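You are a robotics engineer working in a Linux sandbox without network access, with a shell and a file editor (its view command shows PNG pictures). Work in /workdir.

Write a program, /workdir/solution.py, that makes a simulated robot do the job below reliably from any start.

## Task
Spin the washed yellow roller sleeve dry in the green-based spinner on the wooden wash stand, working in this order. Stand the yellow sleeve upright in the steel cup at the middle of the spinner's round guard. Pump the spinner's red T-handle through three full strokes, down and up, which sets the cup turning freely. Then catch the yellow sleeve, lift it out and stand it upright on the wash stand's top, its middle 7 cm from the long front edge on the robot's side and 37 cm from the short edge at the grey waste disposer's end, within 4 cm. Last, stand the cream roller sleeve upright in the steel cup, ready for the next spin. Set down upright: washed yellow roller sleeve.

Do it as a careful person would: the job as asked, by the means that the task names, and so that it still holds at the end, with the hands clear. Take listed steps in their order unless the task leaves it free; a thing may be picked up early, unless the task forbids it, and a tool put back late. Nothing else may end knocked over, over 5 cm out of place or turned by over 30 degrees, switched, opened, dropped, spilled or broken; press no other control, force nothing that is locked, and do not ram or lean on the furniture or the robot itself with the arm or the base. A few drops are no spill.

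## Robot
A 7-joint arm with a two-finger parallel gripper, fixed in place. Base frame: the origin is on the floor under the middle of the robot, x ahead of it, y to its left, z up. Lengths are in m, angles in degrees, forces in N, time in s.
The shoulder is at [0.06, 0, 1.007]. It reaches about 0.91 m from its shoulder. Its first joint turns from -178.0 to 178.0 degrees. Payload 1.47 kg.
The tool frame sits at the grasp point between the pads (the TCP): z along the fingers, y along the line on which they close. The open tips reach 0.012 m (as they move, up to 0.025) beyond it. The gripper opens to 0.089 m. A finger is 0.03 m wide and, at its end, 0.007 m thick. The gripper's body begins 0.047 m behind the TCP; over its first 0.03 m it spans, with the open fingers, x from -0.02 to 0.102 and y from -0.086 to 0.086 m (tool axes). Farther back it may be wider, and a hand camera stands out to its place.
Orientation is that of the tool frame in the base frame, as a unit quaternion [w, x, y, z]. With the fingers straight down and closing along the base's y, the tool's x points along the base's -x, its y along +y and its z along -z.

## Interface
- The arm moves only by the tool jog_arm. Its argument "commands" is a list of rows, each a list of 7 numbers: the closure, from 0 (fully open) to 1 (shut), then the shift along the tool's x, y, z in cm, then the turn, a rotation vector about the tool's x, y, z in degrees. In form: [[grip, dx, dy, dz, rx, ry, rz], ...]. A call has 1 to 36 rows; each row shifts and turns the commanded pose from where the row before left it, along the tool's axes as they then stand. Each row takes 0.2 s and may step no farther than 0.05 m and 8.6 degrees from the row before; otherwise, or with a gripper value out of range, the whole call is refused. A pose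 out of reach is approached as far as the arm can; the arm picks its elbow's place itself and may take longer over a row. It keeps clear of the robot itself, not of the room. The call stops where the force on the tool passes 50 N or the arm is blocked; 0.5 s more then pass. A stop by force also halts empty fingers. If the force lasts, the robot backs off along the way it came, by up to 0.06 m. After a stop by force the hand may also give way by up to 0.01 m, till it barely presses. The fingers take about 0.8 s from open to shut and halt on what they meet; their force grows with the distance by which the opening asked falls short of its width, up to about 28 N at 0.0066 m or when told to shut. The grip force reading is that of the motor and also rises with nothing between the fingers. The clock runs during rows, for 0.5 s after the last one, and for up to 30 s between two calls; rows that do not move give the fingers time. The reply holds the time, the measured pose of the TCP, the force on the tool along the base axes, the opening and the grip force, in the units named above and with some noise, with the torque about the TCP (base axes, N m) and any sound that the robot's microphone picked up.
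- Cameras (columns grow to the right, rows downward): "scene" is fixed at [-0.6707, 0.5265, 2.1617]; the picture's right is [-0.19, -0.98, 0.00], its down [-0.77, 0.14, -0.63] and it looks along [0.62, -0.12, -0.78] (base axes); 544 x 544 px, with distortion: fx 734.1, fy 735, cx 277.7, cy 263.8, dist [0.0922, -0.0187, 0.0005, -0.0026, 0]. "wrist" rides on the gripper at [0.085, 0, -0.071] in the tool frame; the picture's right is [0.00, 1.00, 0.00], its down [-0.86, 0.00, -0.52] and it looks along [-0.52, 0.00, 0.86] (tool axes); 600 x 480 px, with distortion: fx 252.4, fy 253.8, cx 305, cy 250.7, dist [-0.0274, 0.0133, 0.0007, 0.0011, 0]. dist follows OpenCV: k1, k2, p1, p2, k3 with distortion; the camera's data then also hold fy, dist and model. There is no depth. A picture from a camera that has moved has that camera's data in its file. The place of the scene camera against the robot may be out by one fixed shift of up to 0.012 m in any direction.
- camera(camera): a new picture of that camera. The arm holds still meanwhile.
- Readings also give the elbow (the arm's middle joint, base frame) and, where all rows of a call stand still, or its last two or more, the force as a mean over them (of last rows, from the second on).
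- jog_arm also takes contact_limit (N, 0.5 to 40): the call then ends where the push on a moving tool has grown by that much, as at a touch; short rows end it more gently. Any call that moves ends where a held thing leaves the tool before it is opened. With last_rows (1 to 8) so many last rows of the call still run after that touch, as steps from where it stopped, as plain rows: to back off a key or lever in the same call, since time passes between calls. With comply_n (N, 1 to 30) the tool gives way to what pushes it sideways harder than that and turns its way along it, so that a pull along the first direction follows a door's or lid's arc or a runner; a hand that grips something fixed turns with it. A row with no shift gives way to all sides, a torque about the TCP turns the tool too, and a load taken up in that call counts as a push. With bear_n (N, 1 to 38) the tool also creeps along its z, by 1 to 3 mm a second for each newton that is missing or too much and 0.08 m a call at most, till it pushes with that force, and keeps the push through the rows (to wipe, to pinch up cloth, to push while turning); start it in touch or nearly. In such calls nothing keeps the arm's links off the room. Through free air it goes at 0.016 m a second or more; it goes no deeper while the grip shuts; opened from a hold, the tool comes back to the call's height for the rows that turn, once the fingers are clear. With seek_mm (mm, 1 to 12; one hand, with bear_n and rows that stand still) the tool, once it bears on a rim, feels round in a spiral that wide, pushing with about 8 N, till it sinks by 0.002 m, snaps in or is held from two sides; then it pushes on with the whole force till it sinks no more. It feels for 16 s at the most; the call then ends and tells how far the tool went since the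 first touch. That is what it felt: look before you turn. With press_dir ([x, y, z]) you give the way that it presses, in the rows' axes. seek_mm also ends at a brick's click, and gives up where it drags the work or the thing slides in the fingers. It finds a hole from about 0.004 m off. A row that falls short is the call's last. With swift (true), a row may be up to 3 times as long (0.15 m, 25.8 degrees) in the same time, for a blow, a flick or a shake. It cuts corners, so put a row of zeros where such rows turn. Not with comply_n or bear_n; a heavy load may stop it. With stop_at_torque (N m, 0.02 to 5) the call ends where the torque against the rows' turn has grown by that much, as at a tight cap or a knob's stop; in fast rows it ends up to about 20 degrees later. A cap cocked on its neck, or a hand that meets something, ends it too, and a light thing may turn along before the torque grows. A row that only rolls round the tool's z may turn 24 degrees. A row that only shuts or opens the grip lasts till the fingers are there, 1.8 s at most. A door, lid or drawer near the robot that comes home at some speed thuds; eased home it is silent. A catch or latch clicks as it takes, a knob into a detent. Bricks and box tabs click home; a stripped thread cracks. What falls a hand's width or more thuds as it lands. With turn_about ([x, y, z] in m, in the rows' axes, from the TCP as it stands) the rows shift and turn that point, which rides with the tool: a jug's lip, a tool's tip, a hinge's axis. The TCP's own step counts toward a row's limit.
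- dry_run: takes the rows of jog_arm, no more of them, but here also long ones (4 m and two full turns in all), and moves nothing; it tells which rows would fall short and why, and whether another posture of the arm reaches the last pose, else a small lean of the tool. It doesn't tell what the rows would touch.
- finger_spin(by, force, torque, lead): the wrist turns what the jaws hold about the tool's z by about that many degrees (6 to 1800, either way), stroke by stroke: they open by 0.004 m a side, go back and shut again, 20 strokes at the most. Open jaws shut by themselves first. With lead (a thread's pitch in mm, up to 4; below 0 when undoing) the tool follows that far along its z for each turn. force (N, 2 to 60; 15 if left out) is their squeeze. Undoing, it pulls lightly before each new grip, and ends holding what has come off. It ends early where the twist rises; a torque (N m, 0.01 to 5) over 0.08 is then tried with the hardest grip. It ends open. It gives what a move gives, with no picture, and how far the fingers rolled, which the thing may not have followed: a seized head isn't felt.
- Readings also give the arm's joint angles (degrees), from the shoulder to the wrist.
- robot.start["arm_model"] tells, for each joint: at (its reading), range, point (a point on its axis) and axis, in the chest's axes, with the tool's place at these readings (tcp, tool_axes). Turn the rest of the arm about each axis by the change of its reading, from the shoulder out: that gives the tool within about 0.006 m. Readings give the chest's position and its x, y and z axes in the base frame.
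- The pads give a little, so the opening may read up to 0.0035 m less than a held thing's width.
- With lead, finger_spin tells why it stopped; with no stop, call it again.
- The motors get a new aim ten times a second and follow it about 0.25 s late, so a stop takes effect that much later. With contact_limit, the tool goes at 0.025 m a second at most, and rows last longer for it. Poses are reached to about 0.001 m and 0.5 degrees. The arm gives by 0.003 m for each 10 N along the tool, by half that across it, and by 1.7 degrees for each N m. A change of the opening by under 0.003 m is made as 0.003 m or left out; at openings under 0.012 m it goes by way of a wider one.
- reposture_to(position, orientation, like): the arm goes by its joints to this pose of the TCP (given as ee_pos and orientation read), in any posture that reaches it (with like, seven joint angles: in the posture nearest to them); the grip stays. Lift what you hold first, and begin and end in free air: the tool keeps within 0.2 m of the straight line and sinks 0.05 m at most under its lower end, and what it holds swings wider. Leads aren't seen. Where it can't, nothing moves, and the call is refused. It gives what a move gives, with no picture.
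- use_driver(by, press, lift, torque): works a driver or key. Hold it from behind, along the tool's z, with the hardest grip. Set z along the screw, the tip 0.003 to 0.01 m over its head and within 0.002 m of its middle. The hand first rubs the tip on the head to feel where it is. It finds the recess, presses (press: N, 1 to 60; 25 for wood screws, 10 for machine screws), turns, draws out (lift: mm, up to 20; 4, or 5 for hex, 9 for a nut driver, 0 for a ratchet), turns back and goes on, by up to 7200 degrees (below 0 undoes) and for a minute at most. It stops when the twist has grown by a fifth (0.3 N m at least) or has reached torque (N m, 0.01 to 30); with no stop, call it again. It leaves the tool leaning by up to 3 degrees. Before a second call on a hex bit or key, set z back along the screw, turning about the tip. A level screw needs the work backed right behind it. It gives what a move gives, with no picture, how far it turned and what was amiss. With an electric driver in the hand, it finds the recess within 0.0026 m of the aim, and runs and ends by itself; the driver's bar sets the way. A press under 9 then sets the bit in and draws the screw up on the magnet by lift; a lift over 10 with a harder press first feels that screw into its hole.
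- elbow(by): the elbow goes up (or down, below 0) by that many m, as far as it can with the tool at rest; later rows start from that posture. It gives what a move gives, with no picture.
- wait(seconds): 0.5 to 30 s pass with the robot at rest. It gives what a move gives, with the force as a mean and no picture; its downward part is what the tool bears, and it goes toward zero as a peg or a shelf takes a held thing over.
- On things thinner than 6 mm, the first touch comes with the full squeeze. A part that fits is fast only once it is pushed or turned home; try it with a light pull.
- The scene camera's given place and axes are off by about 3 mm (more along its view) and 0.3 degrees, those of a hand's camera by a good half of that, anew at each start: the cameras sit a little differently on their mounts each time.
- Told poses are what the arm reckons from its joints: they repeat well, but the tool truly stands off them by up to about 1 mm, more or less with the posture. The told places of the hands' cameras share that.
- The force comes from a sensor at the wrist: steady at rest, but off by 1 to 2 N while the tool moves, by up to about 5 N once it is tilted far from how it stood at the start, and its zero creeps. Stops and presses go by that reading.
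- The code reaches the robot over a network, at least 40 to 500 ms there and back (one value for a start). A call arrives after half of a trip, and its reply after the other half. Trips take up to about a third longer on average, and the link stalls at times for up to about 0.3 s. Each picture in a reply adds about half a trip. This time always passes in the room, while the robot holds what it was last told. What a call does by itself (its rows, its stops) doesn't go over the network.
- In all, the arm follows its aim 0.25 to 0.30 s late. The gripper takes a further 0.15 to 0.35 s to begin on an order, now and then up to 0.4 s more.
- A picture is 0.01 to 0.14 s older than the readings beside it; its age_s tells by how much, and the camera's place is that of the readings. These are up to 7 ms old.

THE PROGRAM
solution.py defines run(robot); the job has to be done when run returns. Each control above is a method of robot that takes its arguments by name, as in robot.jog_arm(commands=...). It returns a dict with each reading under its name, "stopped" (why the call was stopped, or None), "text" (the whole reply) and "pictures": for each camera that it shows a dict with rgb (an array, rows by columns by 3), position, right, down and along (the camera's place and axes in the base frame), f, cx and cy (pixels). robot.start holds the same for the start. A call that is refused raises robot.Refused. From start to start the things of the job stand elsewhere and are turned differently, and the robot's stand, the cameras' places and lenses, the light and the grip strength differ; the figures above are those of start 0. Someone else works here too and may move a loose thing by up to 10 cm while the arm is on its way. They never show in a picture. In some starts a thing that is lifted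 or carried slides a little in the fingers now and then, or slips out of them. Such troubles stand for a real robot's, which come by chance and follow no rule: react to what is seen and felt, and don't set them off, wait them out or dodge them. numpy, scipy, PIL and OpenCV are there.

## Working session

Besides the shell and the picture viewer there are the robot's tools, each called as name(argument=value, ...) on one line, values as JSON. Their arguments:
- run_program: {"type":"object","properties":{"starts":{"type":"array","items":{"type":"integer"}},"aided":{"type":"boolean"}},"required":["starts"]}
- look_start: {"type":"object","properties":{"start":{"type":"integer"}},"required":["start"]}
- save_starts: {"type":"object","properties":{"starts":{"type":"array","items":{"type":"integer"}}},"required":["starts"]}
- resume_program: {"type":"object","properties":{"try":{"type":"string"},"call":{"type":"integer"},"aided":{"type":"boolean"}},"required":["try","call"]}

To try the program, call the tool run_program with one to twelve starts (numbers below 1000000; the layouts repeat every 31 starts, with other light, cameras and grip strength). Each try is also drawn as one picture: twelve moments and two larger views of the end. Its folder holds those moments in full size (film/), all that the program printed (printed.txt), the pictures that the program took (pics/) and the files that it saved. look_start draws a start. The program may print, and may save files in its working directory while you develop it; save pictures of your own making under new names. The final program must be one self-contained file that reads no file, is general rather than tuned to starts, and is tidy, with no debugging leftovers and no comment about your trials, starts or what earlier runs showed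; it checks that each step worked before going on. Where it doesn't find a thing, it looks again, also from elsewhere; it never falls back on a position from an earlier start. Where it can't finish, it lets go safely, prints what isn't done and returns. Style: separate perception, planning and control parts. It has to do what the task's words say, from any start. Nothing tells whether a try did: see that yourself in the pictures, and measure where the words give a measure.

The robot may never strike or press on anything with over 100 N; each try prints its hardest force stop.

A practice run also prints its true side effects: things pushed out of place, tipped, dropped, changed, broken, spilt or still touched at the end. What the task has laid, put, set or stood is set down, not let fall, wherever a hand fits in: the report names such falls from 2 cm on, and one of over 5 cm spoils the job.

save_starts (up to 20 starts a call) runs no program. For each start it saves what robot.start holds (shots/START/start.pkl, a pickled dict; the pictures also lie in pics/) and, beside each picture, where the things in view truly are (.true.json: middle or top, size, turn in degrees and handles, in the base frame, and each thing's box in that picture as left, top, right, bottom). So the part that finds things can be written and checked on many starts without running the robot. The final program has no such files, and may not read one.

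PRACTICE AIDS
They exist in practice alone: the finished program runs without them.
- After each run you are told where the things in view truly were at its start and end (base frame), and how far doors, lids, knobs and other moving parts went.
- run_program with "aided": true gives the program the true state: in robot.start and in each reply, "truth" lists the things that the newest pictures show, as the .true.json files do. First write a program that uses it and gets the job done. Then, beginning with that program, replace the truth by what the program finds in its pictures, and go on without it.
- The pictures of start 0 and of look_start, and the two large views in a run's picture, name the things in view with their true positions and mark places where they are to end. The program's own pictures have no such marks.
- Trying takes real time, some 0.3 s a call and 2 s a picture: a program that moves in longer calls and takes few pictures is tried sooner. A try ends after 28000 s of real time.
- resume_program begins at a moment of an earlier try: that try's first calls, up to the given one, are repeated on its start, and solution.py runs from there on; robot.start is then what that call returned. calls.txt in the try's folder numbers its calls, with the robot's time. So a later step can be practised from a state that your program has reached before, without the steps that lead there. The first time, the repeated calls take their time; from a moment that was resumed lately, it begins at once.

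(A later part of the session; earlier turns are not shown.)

run_program(starts=[142,96,144,145,147,148,149,150,151,152,153,154])

```text
start 142: the program ran to its end; ended at 242 s after 110 calls; force stops 0; side effects: none; picture: runs/026_start142/film.png
truly, at the start (base frame, m): washed roller sleeve middle [0.308, -0.429, 1.014], turned 6.0 degrees; roller spinner cup top [0.545, -0.389, 0.952], turned -135.0 degrees; roller spinner plunger middle [0.439, -0.495, 1.122], slid to -0.0 (shut 0.0, open 0.08); wash stand top top [0.382, -0.58, 0.9], turned -135.0 degrees; roller sleeve middle [0.467, -0.264, 1.014], turned -167.0 degrees; water heater thermostat middle [0.52, -0.35, 1.405], turned to 0.0 degrees (shut 0.0, open 160.0); water heater switch middle [0.404, -0.475, 1.415], turned to -7.0 degrees (shut -7.0, open 7.0)
truly, at the end (base frame, m): washed roller sleeve middle [0.272, -0.51, 1.014], turned -17.0 degrees; roller spinner plunger middle [0.439, -0.495, 1.122], slid to -0.0 (shut 0.0, open 0.08); wash stand top top [0.382, -0.58, 0.9], turned -135.0 degrees; roller sleeve middle [0.545, -0.389, 1.066], turned 169.0 degrees; water heater switch middle [0.404, -0.475, 1.415], turned to -7.0 degrees (shut -7.0, open 7.0); water heater thermostat middle [0.52, -0.35, 1.405], turned to 0.0 degrees (shut 0.0, open 160.0); water heater inlet valve middle [0.654, -0.503, 1.23], turned to 90.0 degrees (shut 90.0, open 0.0)
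truly, parts that move: roller spinner plunger slides from 0 (shut) to 80 (open) mm: -0 at the start, -0 to 80 on the way, -0 at the end; water heater thermostat turns from 0 (shut) to 160 (open) degrees: 0 at the start, 0 to 0 on the way, 0 at the end; water heater switch turns from -7 (shut) to 7 (open) degrees: -7 at the start, -7 to -7 on the way, -7 at the end; water heater inlet valve turns from 90 (shut) to 0 (open) degrees: 90 at the start, 90 to 90 on the way, 90 at the end; roller spinner spindle turns from 0 (shut) to 360 (open) degrees: 0 at the start, 0 to 7509.4 on the way, 7509.4 at the end; waste disposer reset button slides from 0 (shut) to 3 (open) mm: -0 at the start, -0 to -0 on the way, -0 at the end; waste disposer shaft turns from 0 (shut) to 360 (open) degrees: 0 at the start, 0 to 0 on the way, 0 at the end; waste disposer switch turns from -7 (shut) to 7 (open) degrees: -7 at the start, -7 to -7 on the way, -7 at the end
Done: the yellow sleeve is spun and stands on the wash stand, the cream one stands in the cup.

start 96: the program ran to its end; ended at 218 s after 132 calls; force stops 0; side effects: none; picture: runs/026_start96/film.png
truly, at the start (base frame, m): washed roller sleeve middle [0.258, 0.425, 1.014], turned 154.0 degrees; roller spinner plunger middle [0.283, 0.58, 1.122], slid to -0.0 (shut 0.0, open 0.08); wash stand top top [0.368, 0.523, 0.9], turned -45.0 degrees; roller sleeve middle [0.074, 0.59, 1.014], turned -133.0 degrees; waste disposer reset button middle [0.47, 0.336, 1.162], slid to -0.0 (shut 0.0, open 0.003); waste disposer switch middle [0.492, 0.203, 0.94], turned to -7.0 degrees (shut -7.0, open 7.0); hex crank wrench middle [0.333, 0.296, 0.907], turned -45.0 degrees; waste disposer shaft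 middle [0.523, 0.339, 0.986], turned to 0.0 degrees (shut 0.0, open 360.0)
truly, at the end (base frame, m): washed roller sleeve middle [0.297, 0.411, 1.014], turned -133.0 degrees; roller spinner plunger middle [0.283, 0.58, 1.122], slid to -0.0 (shut 0.0, open 0.08); roller sleeve middle [0.177, 0.687, 1.066], turned -127.0 degrees; water heater switch middle [0.263, 0.546, 1.415], turned to -7.0 degrees (shut -7.0, open 7.0); waste disposer reset button middle [0.47, 0.336, 1.162], slid to -0.0 (shut 0.0, open 0.003); water heater thermostat middle [0.138, 0.661, 1.405], turned to 0.0 degrees (shut 0.0, open 160.0)
truly, parts that move: roller spinner plunger slides from 0 (shut) to 80 (open) mm: -0 at the start, -0 to 80 on the way, -0 at the end; waste disposer reset button slides from 0 (shut) to 3 (open) mm: -0 at the start, -0 to -0 on the way, -0 at the end; waste disposer switch turns from -7 (shut) to 7 (open) degrees: -7 at the start, -7 to -7 on the way, -7 at the end; waste disposer shaft turns from 0 (shut) to 360 (open) degrees: 0 at the start, 0 to 0 on the way, 0 at the end; water heater switch turns from -7 (shut) to 7 (open) degrees: -7 at the start, -7 to -7 on the way, -7 at the end; water heater thermostat turns from 0 (shut) to 160 (open) degrees: 0 at the start, 0 to 0 on the way, 0 at the end; water heater inlet valve turns from 90 (shut) to 0 (open) degrees: 90 at the start, 90 to 90 on the way, 90 at the end; roller spinner spindle turns from 0 (shut) to 360 (open) degrees: 0 at the start, -1 to 7253.7 on the way, 7253 at the end
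Done: the yellow sleeve is spun and stands on the wash stand, the cream one stands in the cup.

start 144: the program ran to its end; ended at 290 s after 135 calls; force stops 0; side effects: none; picture: runs/026_start144/film.png
truly, at the start (base frame, m): washed roller sleeve middle [0.529, -0.123, 1.014], turned -133.0 degrees; roller spinner cup top [0.66, 0.11, 0.952], turned -90.0 degrees; roller spinner plunger middle [0.66, -0.04, 1.122], slid to -0.0 (shut 0.0, open 0.08); wash stand top top [0.68, -0.14, 0.9], turned -90.0 degrees; roller sleeve middle [0.52, 0.133, 1.014], turned -129.0 degrees; water heater switch middle [0.621, -0.05, 1.415], turned to -7.0 degrees (shut -7.0, open 7.0); waste disposer reset button middle [0.62, -0.345, 1.162], slid to -0.0 (shut 0.0, open 0.003)
truly, at the end (base frame, m): washed roller sleeve middle [0.556, -0.169, 1.014], turned -120.0 degrees; roller spinner plunger middle [0.66, -0.04, 1.122], slid to -0.0 (shut 0.0, open 0.08); wash stand top top [0.68, -0.14, 0.9], turned -90.0 degrees; roller sleeve middle [0.662, 0.111, 1.066], turned -169.0 degrees; water heater thermostat middle [0.615, 0.12, 1.405], turned to 0.0 degrees (shut 0.0, open 160.0); water heater switch middle [0.621, -0.05, 1.415], turned to -7.0 degrees (shut -7.0, open 7.0); roller spinner spindle middle [0.66, 0.11, 0.97], turned to 7607.5 degrees (shut 0.0, open 360.0); waste disposer reset button middle [0.62, -0.345, 1.162], slid to -0.0 (shut 0.0, open 0.003)
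truly, parts that move: roller spinner plunger slides from 0 (shut) to 80 (open) mm: -0 at the start, -0 to 80 on the way, -0 at the end; water heater switch turns from -7 (shut) to 7 (open) degrees: -7 at the start, -7 to -7 on the way, -7 at the end; waste disposer reset button slides from 0 (shut) to 3 (open) mm: -0 at the start, -0 to -0 on the way, -0 at the end; water heater thermostat turns from 0 (shut) to 160 (open) degrees: 0 at the start, 0 to 0 on the way, 0 at the end; roller spinner spindle turns from 0 (shut) to 360 (open) degrees: 0 at the start, -2.3 to 7608.5 on the way, 7607.5 at the end; water heater inlet valve turns from 90 (shut) to 0 (open) degrees: 90 at the start, 90 to 90 on the way, 90 at the end; waste disposer shaft turns from 0 (shut) to 360 (open) degrees: 0 at the start, 0 to 0 on the way, 0 at the end; waste disposer switch turns from -7 (shut) to 7 (open) degrees: -7 at the start, -7 to -7 on the way, -7 at the end
Trying again: the fingers missed the yellow sleeve.
Done: the yellow sleeve is spun and stands on the wash stand, the cream one stands in the cup.

start 145: the program ran to its end; ended at 252 s after 109 calls; force stops 0; side effects: none; picture: runs/026_start145/film.png
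truly, at the start (base frame, m): washed roller sleeve middle [0.364, 0.413, 1.014], turned 150.0 degrees; roller spinner cup top [0.09, 0.56, 0.952], turned 0.0 degrees; roller spinner plunger middle [0.24, 0.56, 1.122], slid to -0.0 (shut 0.0, open 0.08); wash stand top top [0.34, 0.58, 0.9], turned 0.0 degrees; roller sleeve middle [0.073, 0.409, 1.014], turned -156.0 degrees
truly, at the end (base frame, m): washed roller sleeve middle [0.37, 0.451, 1.014], turned 23.0 degrees; roller spinner plunger middle [0.24, 0.56, 1.122], slid to -0.0 (shut 0.0, open 0.08); wash stand top top [0.34, 0.58, 0.9], turned 0.0 degrees; roller sleeve middle [0.089, 0.561, 1.066], turned 151.0 degrees; water heater thermostat middle [0.08, 0.515, 1.405], turned to 0.0 degrees (shut 0.0, open 160.0); water heater switch middle [0.25, 0.521, 1.415], turned to -7.0 degrees (shut -7.0, open 7.0)
truly, parts that move: roller spinner plunger slides from 0 (shut) to 80 (open) mm: -0 at the start, -0 to 80 on the way, -0 at the end; water heater switch turns from -7 (shut) to 7 (open) degrees: -7 at the start, -7 to -7 on the way, -7 at the end; water heater thermostat turns from 0 (shut) to 160 (open) degrees: 0 at the start, 0 to 0 on the way, 0 at the end; roller spinner spindle turns from 0 (shut) to 360 (open) degrees: 0 at the start, 0 to 7421.1 on the way, 7421.1 at the end; waste disposer reset button slides from 0 (shut) to 3 (open) mm: -0 at the start, -0 to -0 on the way, -0 at the end; waste disposer shaft turns from 0 (shut) to 360 (open) degrees: 0 at the start, 0 to 0 on the way, 0 at the end; waste disposer switch turns from -7 (shut) to 7 (open) degrees: -7 at the start, -7 to -7 on the way, -7 at the end; water heater inlet valve turns from 90 (shut) to 0 (open) degrees: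 90 at the start, 90 to 90 on the way, 90 at the end
Done: the yellow sleeve is spun and stands on the wash stand, the cream one stands in the cup.

start 147: the program ran to its end; ended at 254 s after 113 calls; force stops 0; side effects: none; picture: runs/026_start147/film.png
truly, at the start (base frame, m): washed roller sleeve middle [0.561, 0.163, 1.014], turned -90.0 degrees; roller spinner cup top [0.46, 0.474, 0.952], turned -45.0 degrees; roller spinner plunger middle [0.566, 0.368, 1.122], slid to -0.0 (shut 0.0, open 0.08); wash stand top top [0.651, 0.311, 0.9], turned -45.0 degrees; roller sleeve middle [0.439, 0.301, 1.014], turned -45.0 degrees; water heater switch middle [0.546, 0.333, 1.415], turned to -7.0 degrees (shut -7.0, open 7.0); hex crank wrench middle [0.616, 0.084, 0.907], turned -45.0 degrees; waste disposer reset button middle [0.753, 0.124, 1.162], slid to -0.0 (shut 0.0, open 0.003)
truly, at the end (base frame, m): washed roller sleeve middle [0.581, 0.195, 1.014], turned -40.0 degrees; roller spinner cup top [0.46, 0.474, 0.952], turned -23.0 degrees; roller spinner plunger middle [0.566, 0.368, 1.122], slid to -0.0 (shut 0.0, open 0.08); wash stand top top [0.651, 0.311, 0.9], turned -45.0 degrees; roller sleeve middle [0.459, 0.474, 1.066], turned 5.0 degrees; water heater thermostat middle [0.421, 0.449, 1.405], turned to 0.0 degrees (shut 0.0, open 160.0); water heater switch middle [0.546, 0.333, 1.415], turned to -7.0 degrees (shut -7.0, open 7.0)
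truly, parts that move: roller spinner plunger slides from 0 (shut) to 80 (open) mm: -0 at the start, -0 to 80 on the way, -0 at the end; water heater switch turns from -7 (shut) to 7 (open) degrees: -7 at the start, -7 to -7 on the way, -7 at the end; waste disposer reset button slides from 0 (shut) to 3 (open) mm: -0 at the start, -0 to -0 on the way, -0 at the end; water heater thermostat turns from 0 (shut) to 160 (open) degrees: 0 at the start, 0 to 0 on the way, 0 at the end; water heater inlet valve turns from 90 (shut) to 0 (open) degrees: 90 at the start, 90 to 90 on the way, 90 at the end; roller spinner spindle turns from 0 (shut) to 360 (open) degrees: 0 at the start, -1.7 to 7222.4 on the way, 7222 at the end; waste disposer shaft turns from 0 (shut) to 360 (open) degrees: 0 at the start, 0 to 0 on the way, 0 at the end; waste disposer switch turns from -7 (shut) to 7 (open) degrees: -7 at the start, -7 to -7 on the way, -7 at the end
Done: the yellow sleeve is spun and stands on the wash stand, the cream one stands in the cup.

start 148: the program ran to its end; ended at 212 s after 113 calls; force stops 0; side effects: none; picture: runs/026_start148/film.png
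truly, at the start (base frame, m): washed roller sleeve middle [0.304, 0.405, 1.014], turned -16.0 degrees; roller spinner cup top [0.09, 0.56, 0.952], turned 0.0 degrees; roller spinner plunger middle [0.24, 0.56, 1.122], slid to -0.0 (shut 0.0, open 0.08); wash stand top top [0.34, 0.58, 0.9], turned 0.0 degrees; roller sleeve middle [0.186, 0.418, 1.014], turned 85.0 degrees; water heater switch middle [0.25, 0.521, 1.415], turned to -7.0 degrees (shut -7.0, open 7.0)
truly, at the end (base frame, m): washed roller sleeve middle [0.37, 0.45, 1.014], turned -106.0 degrees; roller spinner plunger middle [0.24, 0.56, 1.122], slid to -0.0 (shut 0.0, open 0.08); wash stand top top [0.34, 0.58, 0.9], turned 0.0 degrees; roller sleeve middle [0.089, 0.558, 1.066], turned 90.0 degrees; water heater switch middle [0.25, 0.521, 1.415], turned to -7.0 degrees (shut -7.0, open 7.0); water heater thermostat middle [0.08, 0.515, 1.405], turned to 0.0 degrees (shut 0.0, open 160.0); water heater inlet valve middle [0.093, 0.718, 1.23], turned to 90.0 degrees (shut 90.0, open 0.0)
truly, parts that move: roller spinner plunger slides from 0 (shut) to 80 (open) mm: -0 at the start, -0 to 80 on the way, -0 at the end; water heater switch turns from -7 (shut) to 7 (open) degrees: -7 at the start, -7 to -7 on the way, -7 at the end; waste disposer reset button slides from 0 (shut) to 3 (open) mm: -0 at the start, -0 to -0 on the way, -0 at the end; water heater thermostat turns from 0 (shut) to 160 (open) degrees: 0 at the start, 0 to 0 on the way, 0 at the end; roller spinner spindle turns from 0 (shut) to 360 (open) degrees: 0 at the start, 0 to 7511.5 on the way, 7511.5 at the end; waste disposer shaft turns from 0 (shut) to 360 (open) degrees: 0 at the start, 0 to 0 on the way, 0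 at the end; waste disposer switch turns from -7 (shut) to 7 (open) degrees: -7 at the start, -7 to -7 on the way, -7 at the end; water heater inlet valve turns from 90 (shut) to 0 (open) degrees: 90 at the start, 90 to 90 on the way, 90 at the end
Done: the yellow sleeve is spun and stands on the wash stand, the cream one stands in the cup.

start 149: the program ran to its end; ended at 225 s after 111 calls; force stops 0; side effects: none; picture: runs/026_start149/film.png
truly, at the start (base frame, m): washed roller sleeve middle [0.517, -0.112, 1.014], turned -53.0 degrees; roller spinner plunger middle [0.66, 0.01, 1.122], slid to -0.0 (shut 0.0, open 0.08); wash stand top top [0.68, -0.09, 0.9], turned -90.0 degrees; roller sleeve middle [0.512, 0.076, 1.014], turned 0.0 degrees; water heater thermostat middle [0.615, 0.17, 1.405], turned to 0.0 degrees (shut 0.0, open 160.0)
truly, at the end (base frame, m): washed roller sleeve middle [0.551, -0.119, 1.014], turned -49.0 degrees; roller spinner plunger middle [0.66, 0.01, 1.122], slid to -0.0 (shut 0.0, open 0.08); wash stand top top [0.68, -0.09, 0.9], turned -90.0 degrees; roller sleeve middle [0.661, 0.161, 1.066], turned -18.0 degrees; water heater switch middle [0.621, 0.0, 1.415], turned to -7.0 degrees (shut -7.0, open 7.0); water heater thermostat middle [0.615, 0.17, 1.405], turned to 0.0 degrees (shut 0.0, open 160.0)
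truly, parts that move: roller spinner plunger slides from 0 (shut) to 80 (open) mm: -0 at the start, -0 to 80 on the way, -0 at the end; water heater thermostat turns from 0 (shut) to 160 (open) degrees: 0 at the start, 0 to 0 on the way, 0 at the end; water heater switch turns from -7 (shut) to 7 (open) degrees: -7 at the start, -7 to -7 on the way, -7 at the end; water heater inlet valve turns from 90 (shut) to 0 (open) degrees: 90 at the start, 90 to 90 on the way, 90 at the end; roller spinner spindle turns from 0 (shut) to 360 (open) degrees: 0 at the start, 0 to 7218.7 on the way, 7218.7 at the end; waste disposer reset button slides from 0 (shut) to 3 (open) mm: -0 at the start, -0 to -0 on the way, -0 at the end; waste disposer shaft turns from 0 (shut) to 360 (open) degrees: 0 at the start, 0 to 0 on the way, 0 at the end; waste disposer switch turns from -7 (shut) to 7 (open) degrees: -7 at the start, -7 to -7 on the way, -7 at the end
Done: the yellow sleeve is spun and stands on the wash stand, the cream one stands in the cup.

start 150: the program ran to its end; ended at 245 s after 116 calls; force stops 0; side effects: none; picture: runs/026_start150/film.png
truly, at the start (base frame, m): washed roller sleeve middle [0.554, 0.231, 1.014], turned -176.0 degrees; roller spinner plunger middle [0.566, 0.368, 1.122], slid to -0.0 (shut 0.0, open 0.08); wash stand top top [0.65, 0.311, 0.9], turned -45.0 degrees; roller sleeve middle [0.455, 0.279, 1.014], turned -10.0 degrees; water heater thermostat middle [0.42, 0.449, 1.405], turned to 0.0 degrees (shut 0.0, open 160.0); water heater switch middle [0.545, 0.334, 1.415], turned to -7.0 degrees (shut -7.0, open 7.0)
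truly, at the end (base frame, m): washed roller sleeve middle [0.578, 0.198, 1.014], turned -151.0 degrees; roller spinner plunger middle [0.566, 0.368, 1.122], slid to -0.0 (shut 0.0, open 0.08); wash stand top top [0.65, 0.311, 0.9], turned -45.0 degrees; roller sleeve middle [0.458, 0.475, 1.066], turned -12.0 degrees; water heater thermostat middle [0.42, 0.449, 1.405], turned to 0.0 degrees (shut 0.0, open 160.0); water heater switch middle [0.545, 0.334, 1.415], turned to -7.0 degrees (shut -7.0, open 7.0)
truly, parts that move: roller spinner plunger slides from 0 (shut) to 80 (open) mm: -0 at the start, -0 to 80 on the way, -0 at the end; water heater thermostat turns from 0 (shut) to 160 (open) degrees: 0 at the start, 0 to 0 on the way, 0 at the end; water heater switch turns from -7 (shut) to 7 (open) degrees: -7 at the start, -7 to -7 on the way, -7 at the end; roller spinner spindle turns from 0 (shut) to 360 (open) degrees: 0 at the start, 0 to 7262.3 on the way, 7262.1 at the end; waste disposer reset button slides from 0 (shut) to 3 (open) mm: -0 at the start, -0 to -0 on the way, -0 at the end; waste disposer shaft turns from 0 (shut) to 360 (open) degrees: 0 at the start, 0 to 0 on the way, 0 at the end; waste disposer switch turns from -7 (shut) to 7 (open) degrees: -7 at the start, -7 to -7 on the way, -7 at the end; water heater inlet valve turns from 90 (shut) to 0 (open) degrees: 90 at the start, 90 to 90 on the way, 90 at the end
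Done: the yellow sleeve is spun and stands on the wash stand, the cream one stands in the cup.

start 151: the program ran to its end; ended at 249 s after 138 calls; force stops 0; side effects: none; picture: runs/026_start151/film.png
truly, at the start (base frame, m): washed roller sleeve middle [0.343, 0.344, 1.014], turned 115.0 degrees; roller spinner cup top [0.247, 0.615, 0.952], turned -45.0 degrees; roller spinner plunger middle [0.353, 0.509, 1.122], slid to -0.0 (shut 0.0, open 0.08); wash stand top top [0.438, 0.453, 0.9], turned -45.0 degrees; roller sleeve middle [0.168, 0.496, 1.014], turned 7.0 degrees; water heater switch middle [0.333, 0.475, 1.415], turned to -7.0 degrees (shut -7.0, open 7.0); water heater thermostat middle [0.208, 0.59, 1.405], turned to 0.0 degrees (shut 0.0, open 160.0); waste disposer reset button middle [0.541, 0.265, 1.162], slid to -0.0 (shut 0.0, open 0.003)
truly, at the end (base frame, m): washed roller sleeve middle [0.365, 0.338, 1.014], turned 68.0 degrees; roller spinner plunger middle [0.353, 0.509, 1.122], slid to -0.0 (shut 0.0, open 0.08); wash stand top top [0.438, 0.453, 0.9], turned -45.0 degrees; roller sleeve middle [0.249, 0.616, 1.066], turned -14.0 degrees; water heater switch middle [0.333, 0.475, 1.415], turned to -7.0 degrees (shut -7.0, open 7.0); water heater thermostat middle [0.208, 0.59, 1.405], turned to 0.0 degrees (shut 0.0, open 160.0)
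truly, parts that move: roller spinner plunger slides from 0 (shut) to 80 (open) mm: -0 at the start, -0 to 80 on the way, -0 at the end; water heater switch turns from -7 (shut) to 7 (open) degrees: -7 at the start, -7 to -7 on the way, -7 at the end; water heater thermostat turns from 0 (shut) to 160 (open) degrees: 0 at the start, 0 to 0 on the way, 0 at the end; waste disposer reset button slides from 0 (shut) to 3 (open) mm: -0 at the start, -0 to -0 on the way, -0 at the end; water heater inlet valve turns from 90 (shut) to 0 (open) degrees: 90 at the start, 90 to 90 on the way, 90 at the end; roller spinner spindle turns from 0 (shut) to 360 (open) degrees: 0 at the start, -1.4 to 12591.1 on the way, 12591.1 at the end; waste disposer shaft turns from 0 (shut) to 360 (open) degrees: 0 at the start, 0 to 0 on the way, 0 at the end; waste disposer switch turns from -7 (shut) to 7 (open) degrees: -7 at the start, -7 to -7 on the way, -7 at the end
Trying again: the handle is not seen back at the top.
Trying again: the handle is not seen back at the top.
Done: the yellow sleeve is spun and stands on the wash stand, the cream one stands in the cup.

start 152: the program ran to its end; ended at 327 s after 186 calls; force stops 0; side effects: none; picture: runs/026_start152/film.png
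truly, at the start (base frame, m): washed roller sleeve middle [0.569, -0.18, 1.014], turned 65.0 degrees; roller spinner cup top [0.71, 0.11, 0.952], turned -90.0 degrees; roller spinner plunger middle [0.71, -0.04, 1.122], slid to -0.0 (shut 0.0, open 0.08); wash stand top top [0.73, -0.14, 0.9], turned -90.0 degrees; roller sleeve middle [0.556, -0.039, 1.014], turned -70.0 degrees; water heater switch middle [0.671, -0.05, 1.415], turned to -7.0 degrees (shut -7.0, open 7.0)
truly, at the end (base frame, m): washed roller sleeve middle [0.599, -0.167, 1.014], turned 160.0 degrees; roller spinner cup top [0.71, 0.11, 0.952], turned 15.0 degrees; roller spinner plunger middle [0.71, -0.04, 1.122], slid to -0.0 (shut 0.0, open 0.08); wash stand top top [0.73, -0.14, 0.9], turned -90.0 degrees; roller sleeve middle [0.712, 0.111, 1.066], turned -35.0 degrees; water heater thermostat middle [0.665, 0.12, 1.405], turned to 0.0 degrees (shut 0.0, open 160.0); water heater switch middle [0.671, -0.05, 1.415], turned to -7.0 degrees (shut -7.0, open 7.0)
truly, parts that move: roller spinner plunger slides from 0 (shut) to 80 (open) mm: -0 at the start, -0 to 80 on the way, -0 at the end; water heater switch turns from -7 (shut) to 7 (open) degrees: -7 at the start, -7 to -7 on the way, -7 at the end; water heater thermostat turns from 0 (shut) to 160 (open) degrees: 0 at the start, 0 to 0 on the way, 0 at the end; roller spinner spindle turns from 0 (shut) to 360 (open) degrees: 0 at the start, -3.3 to 7310.1 on the way, 7304.6 at the end; water heater inlet valve turns from 90 (shut) to 0 (open) degrees: 90 at the start, 90 to 90 on the way, 90 at the end; waste disposer reset button slides from 0 (shut) to 3 (open) mm: -0 at the start, -0 to -0 on the way, -0 at the end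; waste disposer switch turns from -7 (shut) to 7 (open) degrees: -7 at the start, -7 to -7 on the way, -7 at the end; waste disposer shaft turns from 0 (shut) to 360 (open) degrees: 0 at the start, 0 to 0 on the way, 0 at the end
Done: the yellow sleeve is spun and stands on the wash stand, the cream one stands in the cup.

start 153: the program ran to its end; ended at 243 s after 111 calls; force stops 0; side effects: none; picture: runs/026_start153/film.png
truly, at the start (base frame, m): washed roller sleeve middle [0.315, 0.208, 1.014], turned 116.0 degrees; roller spinner plunger middle [0.495, 0.226, 1.122], slid to -0.0 (shut 0.0, open 0.08); wash stand top top [0.58, 0.17, 0.9], turned -45.0 degrees; roller sleeve middle [0.204, 0.326, 1.014], turned -45.0 degrees; water heater thermostat middle [0.35, 0.308, 1.405], turned to 0.0 degrees (shut 0.0, open 160.0); water heater switch middle [0.475, 0.192, 1.415], turned to -7.0 degrees (shut -7.0, open 7.0); water heater inlet valve middle [0.503, 0.442, 1.23], turned to 90.0 degrees (shut 90.0, open 0.0)
truly, at the end (base frame, m): washed roller sleeve middle [0.511, 0.056, 1.014], turned -114.0 degrees; roller spinner plunger middle [0.495, 0.226, 1.122], slid to -0.0 (shut 0.0, open 0.08); wash stand top top [0.58, 0.17, 0.9], turned -45.0 degrees; roller sleeve middle [0.388, 0.333, 1.066], turned -79.0 degrees; water heater switch middle [0.475, 0.192, 1.415], turned to -7.0 degrees (shut -7.0, open 7.0); water heater thermostat middle [0.35, 0.308, 1.405], turned to 0.0 degrees (shut 0.0, open 160.0); waste disposer reset button middle [0.682, -0.017, 1.162], slid to -0.0 (shut 0.0, open 0.003)
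truly, parts that move: roller spinner plunger slides from 0 (shut) to 80 (open) mm: -0 at the start, -0 to 80 on the way, -0 at the end; water heater thermostat turns from 0 (shut) to 160 (open) degrees: 0 at the start, 0 to 0 on the way, 0 at the end; water heater switch turns from -7 (shut) to 7 (open) degrees: -7 at the start, -7 to -7 on the way, -7 at the end; water heater inlet valve turns from 90 (shut) to 0 (open) degrees: 90 at the start, 90 to 90 on the way, 90 at the end; roller spinner spindle turns from 0 (shut) to 360 (open) degrees: 0 at the start, -0.4 to 7756.2 on the way, 7755.5 at the end; waste disposer reset button slides from 0 (shut) to 3 (open) mm: -0 at the start, -0 to -0 on the way, -0 at the end; waste disposer shaft turns from 0 (shut) to 360 (open) degrees: 0 at the start, 0 to 0 on the way, 0 at the end
Done: the yellow sleeve is spun and stands on the wash stand, the cream one stands in the cup.

start 154: the program ran to its end; ended at 233 s after 110 calls; force stops 0; side effects: none; picture: runs/026_start154/film.png
truly, at the start (base frame, m): washed roller sleeve middle [0.388, -0.404, 1.014], turned -67.0 degrees; roller spinner plunger middle [0.439, -0.566, 1.122], slid to -0.0 (shut 0.0, open 0.08); wash stand top top [0.382, -0.65, 0.9], turned -135.0 degrees; roller sleeve middle [0.46, -0.332, 1.014], turned 100.0 degrees; water heater thermostat middle [0.52, -0.421, 1.405], turned to 0.0 degrees (shut 0.0, open 160.0)
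truly, at the end (base frame, m): washed roller sleeve middle [0.269, -0.581, 1.014], turned -63.0 degrees; roller spinner cup top [0.545, -0.46, 0.952], turned -92.0 degrees; roller spinner plunger middle [0.439, -0.566, 1.122], slid to -0.0 (shut 0.0, open 0.08); wash stand top top [0.382, -0.65, 0.9], turned -135.0 degrees; roller sleeve middle [0.544, -0.461, 1.066], turned 69.0 degrees; water heater switch middle [0.404, -0.545, 1.415], turned to -7.0 degrees (shut -7.0, open 7.0); water heater thermostat middle [0.52, -0.421, 1.405], turned to 0.0 degrees (shut 0.0, open 160.0); waste disposer reset button middle [0.195, -0.753, 1.162], slid to -0.0 (shut 0.0, open 0.003)
truly, parts that move: roller spinner plunger slides from 0 (shut) to 80 (open) mm: -0 at the start, -0 to 80 on the way, -0 at the end; water heater thermostat turns from 0 (shut) to 160 (open) degrees: 0 at the start, 0 to 0 on the way, 0 at the end; water heater switch turns from -7 (shut) to 7 (open) degrees: -7 at the start, -7 to -7 on the way, -7 at the end; water heater inlet valve turns from 90 (shut) to 0 (open) degrees: 90 at the start, 90 to 90 on the way, 90 at the end; roller spinner spindle turns from 0 (shut) to 360 (open) degrees: 0 at the start, 0 to 7243.7 on the way, 7243.4 at the end; waste disposer reset button slides from 0 (shut) to 3 (open) mm: -0 at the start, -0 to -0 on the way, -0 at the end; waste disposer shaft turns from 0 (shut) to 360 (open) degrees: 0 at the start, 0 to 0 on the way, 0 at the end; waste disposer switch turns from -7 (shut) to 7 (open) degrees: -7 at the start, -7 to -7 on the way, -7 at the end
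Done: the yellow sleeve is spun and stands on the wash stand, the cream one stands in the cup.
```

```bash
cd /workdir; ls; ls runs | tail -20; wc -l dev/src/*
```

```text
dev
pics
runs
shots
solution.py
start0
022_start141
022_start142
022_start143
022_start45
022_start96
023_start45
024_start134
025_start45
026_start142
026_start144
026_start145
026_start147
026_start148
026_start149
026_start150
026_start151
026_start152
026_start153
026_start154
026_start96
  107 dev/src/a_head.py
   94 dev/src/b1_picture.py
   76 dev/src/b2_fit.py
  233 dev/src/b3_models.py
  482 dev/src/c_plan.py
   76 dev/src/d_control.py
  358 dev/src/e_job.py
 1426 total
```

```bash
cd /workdir; cat dev/src/e_job.py
```

```text
# ======================================================================================
# The job
# ======================================================================================

class Job:
    """Carries out the steps, looking before and after each one."""
    ATTEMPTS, TOUCH = 7, 2.0
    AZIMUTHS = (-50, 50), (10, 55), (-55, -10), (-20, 20)

    def __init__(self, robot):
        self.hand, self.arm = Hand(robot), Arm(robot.start)
        self.random = np.random.default_rng(0)
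        self.scene_picture, first = (Picture(robot.start["pictures"][camera], self.hand.pose)
                                     for camera in ("scene", "wrist"))
        self.scene, self.views = Scene(first), [first]
        self.held = None
        self.strokes = 0

    # ---- Moving ----------------------------------------------------------------------

    @property
    def tool(self):
        return np.linalg.inv(self.scene.stand) @ self.hand.pose

    @property
    def planner(self):
        return Planner(self.arm, self.scene.stand, self.random)

    def plan(self, *stages):
        return self.planner.plan(self.hand.joints, self.tool, stages)

    def sleeve_solids(self, but=None):
        return [sleeve_solid(foot) for name, foot in self.scene.feet.items() if name != but]

    def go(self, *goals, pace=1.0):
        for goal in goals:
            stopped = self.hand.move(self.scene.stand @ goal, pace)
            if stopped or np.linalg.norm((self.tool - goal)[:3, 3]) > 0.01:
                raise Setback(f"the arm was held up: {stopped or 'it fell short'}")

    # ---- Looking ---------------------------------------------------------------------

    def face(self, bearing):
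        """Rolls the hand where it is, so that its camera looks as nearly as it can along a bearing."""
        rolls = np.radians(np.arange(-260, 261, 10))
        routes = self.tool @ pose(turn(vectors(0, 0, np.outer(rolls, [0, 0.5, 1]))), np.zeros(3))
        stage = Stage(routes, None, FURNITURE + [UNSEEN])
        joints, grades = np.tile(self.hand.joints, (len(rolls), 1)), 0.6
        for leg in range(2):
            joints, got = self.planner.travel(joints, routes[:, leg], routes[:, leg + 1], stage)
            grades = np.minimum(grades, got)
        facing = -routes[:, 2, :2, 0] @ [np.cos(bearing), np.sin(bearing)]
        self.go(*routes[np.argmax(2 * grades + 0.3 * facing - 0.02 * abs(rolls)), 1:])

    def view(self, targets, reach, elevation, azimuth, doubt=0.0):
        """Takes a picture that shows the targets, with room for doubt about where the furniture is.

        While a sleeve is missing, the arm keeps above wherever it may stand.
        """
        solids = FURNITURE + PLUNGER + self.sleeve_solids()
        stages = []
        if len(self.scene.feet) < len(SLEEVE_RADIUS):
            if tool_room(self.tool[None], self.tool[None], OPEN_HAND, [UNSEEN])[0] < 0.015:
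                stages.append(Stage(*rising_routes(self.random, self.tool), solids))
            solids = solids + [UNSEEN]
        solids = self.planner.widened(solids, self.hand.joints, doubt)
        stages.append(Stage(*view_routes(self.random, self.scene.mount, targets, solids, reach, elevation, azimuth),
                            solids))
        for way, route in self.plan(*stages):
            self.go(*way, *route)
        return self.hand.look()

    def guess_stand(self):
        """Places the stand by the colours in all views so far; tells whether they fit well enough to go by."""
        self.scene.stand, quality = find_stand([self.scene_picture] + self.views, self.random)
        return quality > 0.4

    def find_spinner(self):
        """Finds the stand by its colours and then by its edges, from one side after another if need be."""
        for offset in np.radians([0, 120, -120]):
            if self.guess_stand():
                break
            x, y = CUP - self.tool[:2, 3]
            self.face(np.arctan2(y, x) + offset)
            self.views.append(self.hand.look())
        for azimuth, doubt in zip(self.AZIMUTHS, (0.08, 0.06, 0.04, 0.02)):
            with suppress(Setback):
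                self.views.append(self.view(WORK_AREA, (0.42, 0.62), (35, 65), azimuth, doubt))
                if self.guess_stand() and self.scene.fit_stand(self.views[1:]):
                    return
        raise Unfinished("the spinner was not found")

    def see_sleeves(self, picture):
        """The yellow sleeve, whose colour is plain, is looked for first; the cream one is the other."""
        return self.scene.search_sleeve("yellow", picture) and self.scene.search_sleeve("cream", picture)

    def look_over(self):
        """Finds both sleeves, from one side after another if need be."""
        for azimuth in self.AZIMUTHS:
            with suppress(Setback):
                if self.see_sleeves(self.view(WORK_AREA, (0.35, 0.6), (35, 65), azimuth)):
                    return
        raise Unfinished("no view showed both sleeves standing on the wash stand")

    def measure_spinner(self):
        """Refines the cup's place and the camera's mount from two near views."""
        for azimuth in ((-45, -5), (5, 45)):
            with suppress(Setback):
                self.views.append(self.view(SPINNER, (0.27, 0.38), (45, 70), azimuth))
        if not self.scene.fit_stand(self.views[1:]):
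            raise Unfinished("the spinner is not where it was seen")

    def sight_sleeve(self, name, tolerance):
        """Checks from close by that a sleeve is still in its place, and refines that place."""
        foot, share = self.scene.fit_sleeve(name, self.hand.look(), self.scene.feet[name])
        if share < 0.55 or np.linalg.norm(foot - self.scene.feet[name]) > tolerance:
            del self.scene.feet[name]
            raise Setback(f"the {name} sleeve is not where it was seen")
        self.scene.feet[name] = foot
        return foot

    # ---- Handling a sleeve -----------------------------------------------------------

    def plan_transfer(self, name, target):
        """The way to a sleeve, the route that takes it up, the way on and the route that sets it down."""
        foot, solids = self.scene.feet[name], FURNITURE + PLUNGER + self.sleeve_solids(but=name)
        routes, merits = sleeve_routes(self.random, target, solids, leeway=0.022)
        fetch, deliver = self.plan(Stage(*sleeve_routes(self.random, foot, solids), solids + [sleeve_solid(foot)]),
                                   Stage(routes[:, ::-1], merits, solids, GRIP))
        return (*fetch, *deliver)

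    def grip(self, name, before, at):
        """Closes in on a sleeve and grips it; returns the pose in which it stands."""
        axes = (at @ GRIP)[:3, :3]
        standing = pose(axes, self.sight_sleeve(name, 0.012))
        try:
            self.go(standing @ np.linalg.inv(GRIP), pace=0.5)
            standing = pose(axes, self.sight_sleeve(name, 0.008))
            self.go(standing @ np.linalg.inv(GRIP), pace=0.5)
            self.hand.set_gap(GRIP_GAP)
            if self.hand.gap > GRIP_GAP + 0.006 or self.hand.squeeze < 1:
                raise Setback(f"the fingers missed the {name} sleeve")
        except Setback:
            self.release(before)
            raise
        self.held = HeldSleeve(self.hand.look(), self.scene.mount, np.linalg.inv(self.tool) @ standing)
        return standing

    def release(self, *away):
        self.hand.set_gap(OPEN_GAP)
        self.held = None
        self.go(*away, pace=0.5)

    @property
    def foot(self):
        return (self.tool @ self.held.pose)[:3, 3]

    def check_hold(self):
        """Looks how the sleeve sits in the fingers."""
        if not self.held.follow(self.hand.look()) and self.hand.squeeze < 1:
            raise Lost("the sleeve slipped out of the fingers")

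    def bring(self, sleeve):
        """Moves the held sleeve to a pose, allowing for how it has slid in the fingers."""
        for _ in range(4):
            stopped = self.hand.move(self.scene.stand @ carrying(self.tool, self.held.pose, sleeve), 0.6)
            self.check_hold()
            if not stopped and np.linalg.norm(self.foot - sleeve[:3, 3]) < 0.005:
                return
        raise Setback(f"the sleeve could not be carried on: {stopped or 'the arm fell short'}")

    def lower(self, level):
        """Lowers the held sleeve till it is felt to stand; tells whether that is at the level."""
        for _ in range(3):
            drop = self.foot[2] - level
            fast = max(drop - 0.006, 0)
            stopped = self.hand.climb(steps(-fast, 0.005) + steps(fast - drop - 0.008, 0.002), contact_limit=self.TOUCH)
            if not stopped or self.foot[2] < level + 0.006:
                return True
            self.check_hold()
        return self.foot[2] < level + 0.012

    def feel_for_cup(self, seated):
        """Dips the sleeve's foot at the cup's middle, and round that, till it passes the rim.

        The squeezed sleeve has more play across the hand than along it.
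        """
        offsets = grid([0, -0.006, 0.006], np.arange(-3, 4) * 0.004)
        offsets = offsets[np.argsort(np.linalg.norm(offsets * [1.5, 1], axis=1), kind="stable")]
        for offset in np.vstack([offsets[:3], offsets[:13]]):
            aim = seated @ pose(np.eye(3), [*offset, CUP_RIM_Z + 0.007 - CUP_FLOOR_Z])
            self.bring(aim)
            self.hand.move(self.scene.stand @ shifted(self.tool, aim[:3, 3] - self.foot), 0.3)
            if not self.hand.climb(steps(-0.016, 0.002), contact_limit=self.TOUCH):
                return
            self.hand.climb([aim[2, 3] - self.foot[2], 0])
            self.check_hold()
        raise Setback("the sleeve did not go into the cup")

    def set_down(self, standing):
        """Stands the held sleeve, from above, in the cup or on the top."""
        level = standing[2, 3]
        if in_cup(standing[:3, 3]) and self.foot[2] > CUP_RIM_Z:
            self.feel_for_cup(standing)
            if np.linalg.norm(turn_between(self.tool @ self.held.pose, standing)) > 0.035:
                self.bring(pose(standing[:3, :3], [*self.foot[:2], level + 0.035]))
        elif not in_cup(standing[:3, 3]) and self.foot[2] > level + 0.03:
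            self.bring(shifted(standing, [0, 0, 0.02]))
        if not self.lower(level):
            raise Setback("the sleeve met something on its way down")

    def transfer(self, name, way_there, taking, way_on, setting):
        """Carries a sleeve as planned. If that goes wrong, the sleeve goes back the way it came."""
        self.go(*way_there, taking[0])
        standing = self.grip(name, *taking[:2])
        offset = (standing - taking[1] @ GRIP)[:3, 3]
        path = [shifted(standing, [0, 0, 0.03]), *shifted(taking[2:] @ GRIP, offset),
                *(via @ GRIP for via in way_on), *setting[:-2] @ GRIP]
        passed = []
        try:
            for sleeve in path:
                if not passed or not np.allclose(sleeve, passed[-1]):
                    self.bring(sleeve)
                    passed.append(sleeve)
                if len(passed) == 1 and self.held.slide < -0.01:
                    raise Setback("the sleeve slid too far to be carried")
            self.set_down(setting[-2] @ GRIP)
        except Lost:
            del self.scene.feet[name]
            self.release(*([] if passed else [taking[0]]))
            raise
        except Setback:
            self.put_back(passed[:0:-1], standing, taking[0])
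            raise
        self.scene.feet[name] = (setting[-2] @ GRIP)[:3, 3]
        self.release(setting[-1])

    def put_back(self, path, standing, away):
        try:
            for sleeve in path:
                self.bring(sleeve)
            self.set_down(standing)
        except Setback as trouble:
            raise Unfinished(f"a sleeve could not be put back, as {trouble}") from trouble
        self.release(away)

    def clear_the_way(self, name, target):
        """Stands the other sleeve aside, as far as it can from this one's way."""
        other, = set(SLEEVE_RADIUS) - {name}
        places = vectors(np.arange(-0.36, 0.1, 0.05), -0.165, TOP_Z)
        ends = np.array([self.scene.feet[name], target, AT_GOAL])
        room = np.linalg.norm((places[:, None] - ends)[..., :2], axis=2).min(1)
        for place in places[np.argsort(-room)[:4]]:
            if np.linalg.norm(place - self.scene.feet[other]) > 0.04:
                with suppress(NoWay):
                    return self.transfer(other, *self.plan_transfer(other, place))
        raise NoWay("the arm has no clear way")

    def put(self, name, target):
        """Sees to it that a sleeve stands at a target."""
        blocked = False
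        for attempt in range(self.ATTEMPTS + 1):
            foot = self.scene.feet[name]
            if in_cup(foot) == in_cup(target) and np.linalg.norm(foot - target) < 0.03:
                return
            if attempt == self.ATTEMPTS:
                break
            try:
                if blocked and not any(in_cup(foot) for other, foot in self.scene.feet.items() if other != name):
                    blocked = False
                    self.clear_the_way(name, target)
                else:
                    self.transfer(name, *self.plan_transfer(name, target))
            except Setback as trouble:
                blocked = isinstance(trouble, NoWay)
                print(f"Trying again: {trouble}.")
            self.look_over()
        raise Unfinished(f"the {name} sleeve did not get to its place")

    # ---- Pumping ---------------------------------------------------------------------

    def stroke(self, top, push, bottom):
        """One stroke from just over the handle: a push, and more till it is at the bottom or goes no farther.

        The arm gives way under the load, so a push is longer than the depth that it reaches.
        Returns the push and the depth that the next stroke can go by.
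        """
        stopped = self.hand.climb(steps(-HOVER - 0.002, 0.006) + steps(0.022 - push, 0.02) + [-0.01, -0.006, -0.004, 0])
        asked, depth = push, top - self.tool[2, 3]
        while not stopped and depth < bottom - 0.0005 and asked < STROKE + 0.05:
            more, earlier = max(bottom + 0.001 - depth, 0.004), depth
            stopped = self.hand.climb(steps(-more, 0.006) + [0])
            asked, depth = asked + more, top - self.tool[2, 3]
            if depth < earlier + 0.3 * more:
                break
            push = asked
        self.hand.climb(steps((depth if stopped else asked) + HOVER, 0.025) + [0])
        if depth < STROKE - 0.004:
            raise Setback("the handle did not go all the way down")
        if not any(self.scene.handle_is_up(self.hand.look()) for _ in range(3)):
            raise Setback("the handle is not seen back at the top")
        self.strokes += 1
        return push + 0.001, min(depth, bottom)

    def pump(self):
        """Pushes the handle down with the shut fingertips, and lets its spring follow them up."""
        for _ in range(self.ATTEMPTS):
            try:
                solids = FURNITURE + self.sleeve_solids()
                (way, (before, over, *_)), = self.plan(Stage(*pump_routes(self.random, solids), solids + PLUNGER))
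                self.go(*way, before)
                self.hand.set_gap(0)
                try:
                    push, bottom = STROKE, STROKE + 0.001
                    while self.strokes < 3:
                        self.go(over, pace=0.5)
                        push, bottom = self.stroke(over[2, 3] - HOVER, push, bottom)
                finally:
                    self.go(before, pace=0.5)
                    self.hand.set_gap(OPEN_GAP)
            except Setback as trouble:
                print(f"Trying again: {trouble}.")
            self.look_over()
            if self.strokes == 3:
                return
        raise Unfinished(f"only {self.strokes} full strokes were made")

    # ---- The whole -------------------------------------------------------------------

    def survey(self):
        self.find_spinner()
        self.see_sleeves(self.views[-1])
        self.measure_spinner()
        self.look_over()

    def let_go(self):
        """Lowers a sleeve that is still held till it rests, and opens the hand."""
        if self.held is not None:
            self.lower(TOP_Z)
        self.hand.set_gap(OPEN_GAP)


def run(robot):
    job = Job(robot)
    tasks = [("finding the spinner and the sleeves", job.survey),
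             ("standing the yellow sleeve in the cup", lambda: job.put("yellow", IN_CUP)),
             ("pumping three strokes", job.pump),
             ("standing the yellow sleeve on the wash stand", lambda: job.put("yellow", AT_GOAL)),
             ("standing the cream sleeve in the cup", lambda: job.put("cream", IN_CUP)),
             ("checking that the yellow sleeve is still in its place", lambda: job.put("yellow", AT_GOAL))]
    for number, (_, task) in enumerate(tasks):
        try:
            task()
        except (Unfinished, robot.Refused) as trouble:
            job.let_go()
            print(f"Stopped, as {trouble}. Not done: {'; '.join(words for words, _ in tasks[number:])}.")
            return
    print("Done: the yellow sleeve is spun and stands on the wash stand, the cream one stands in the cup.")
```

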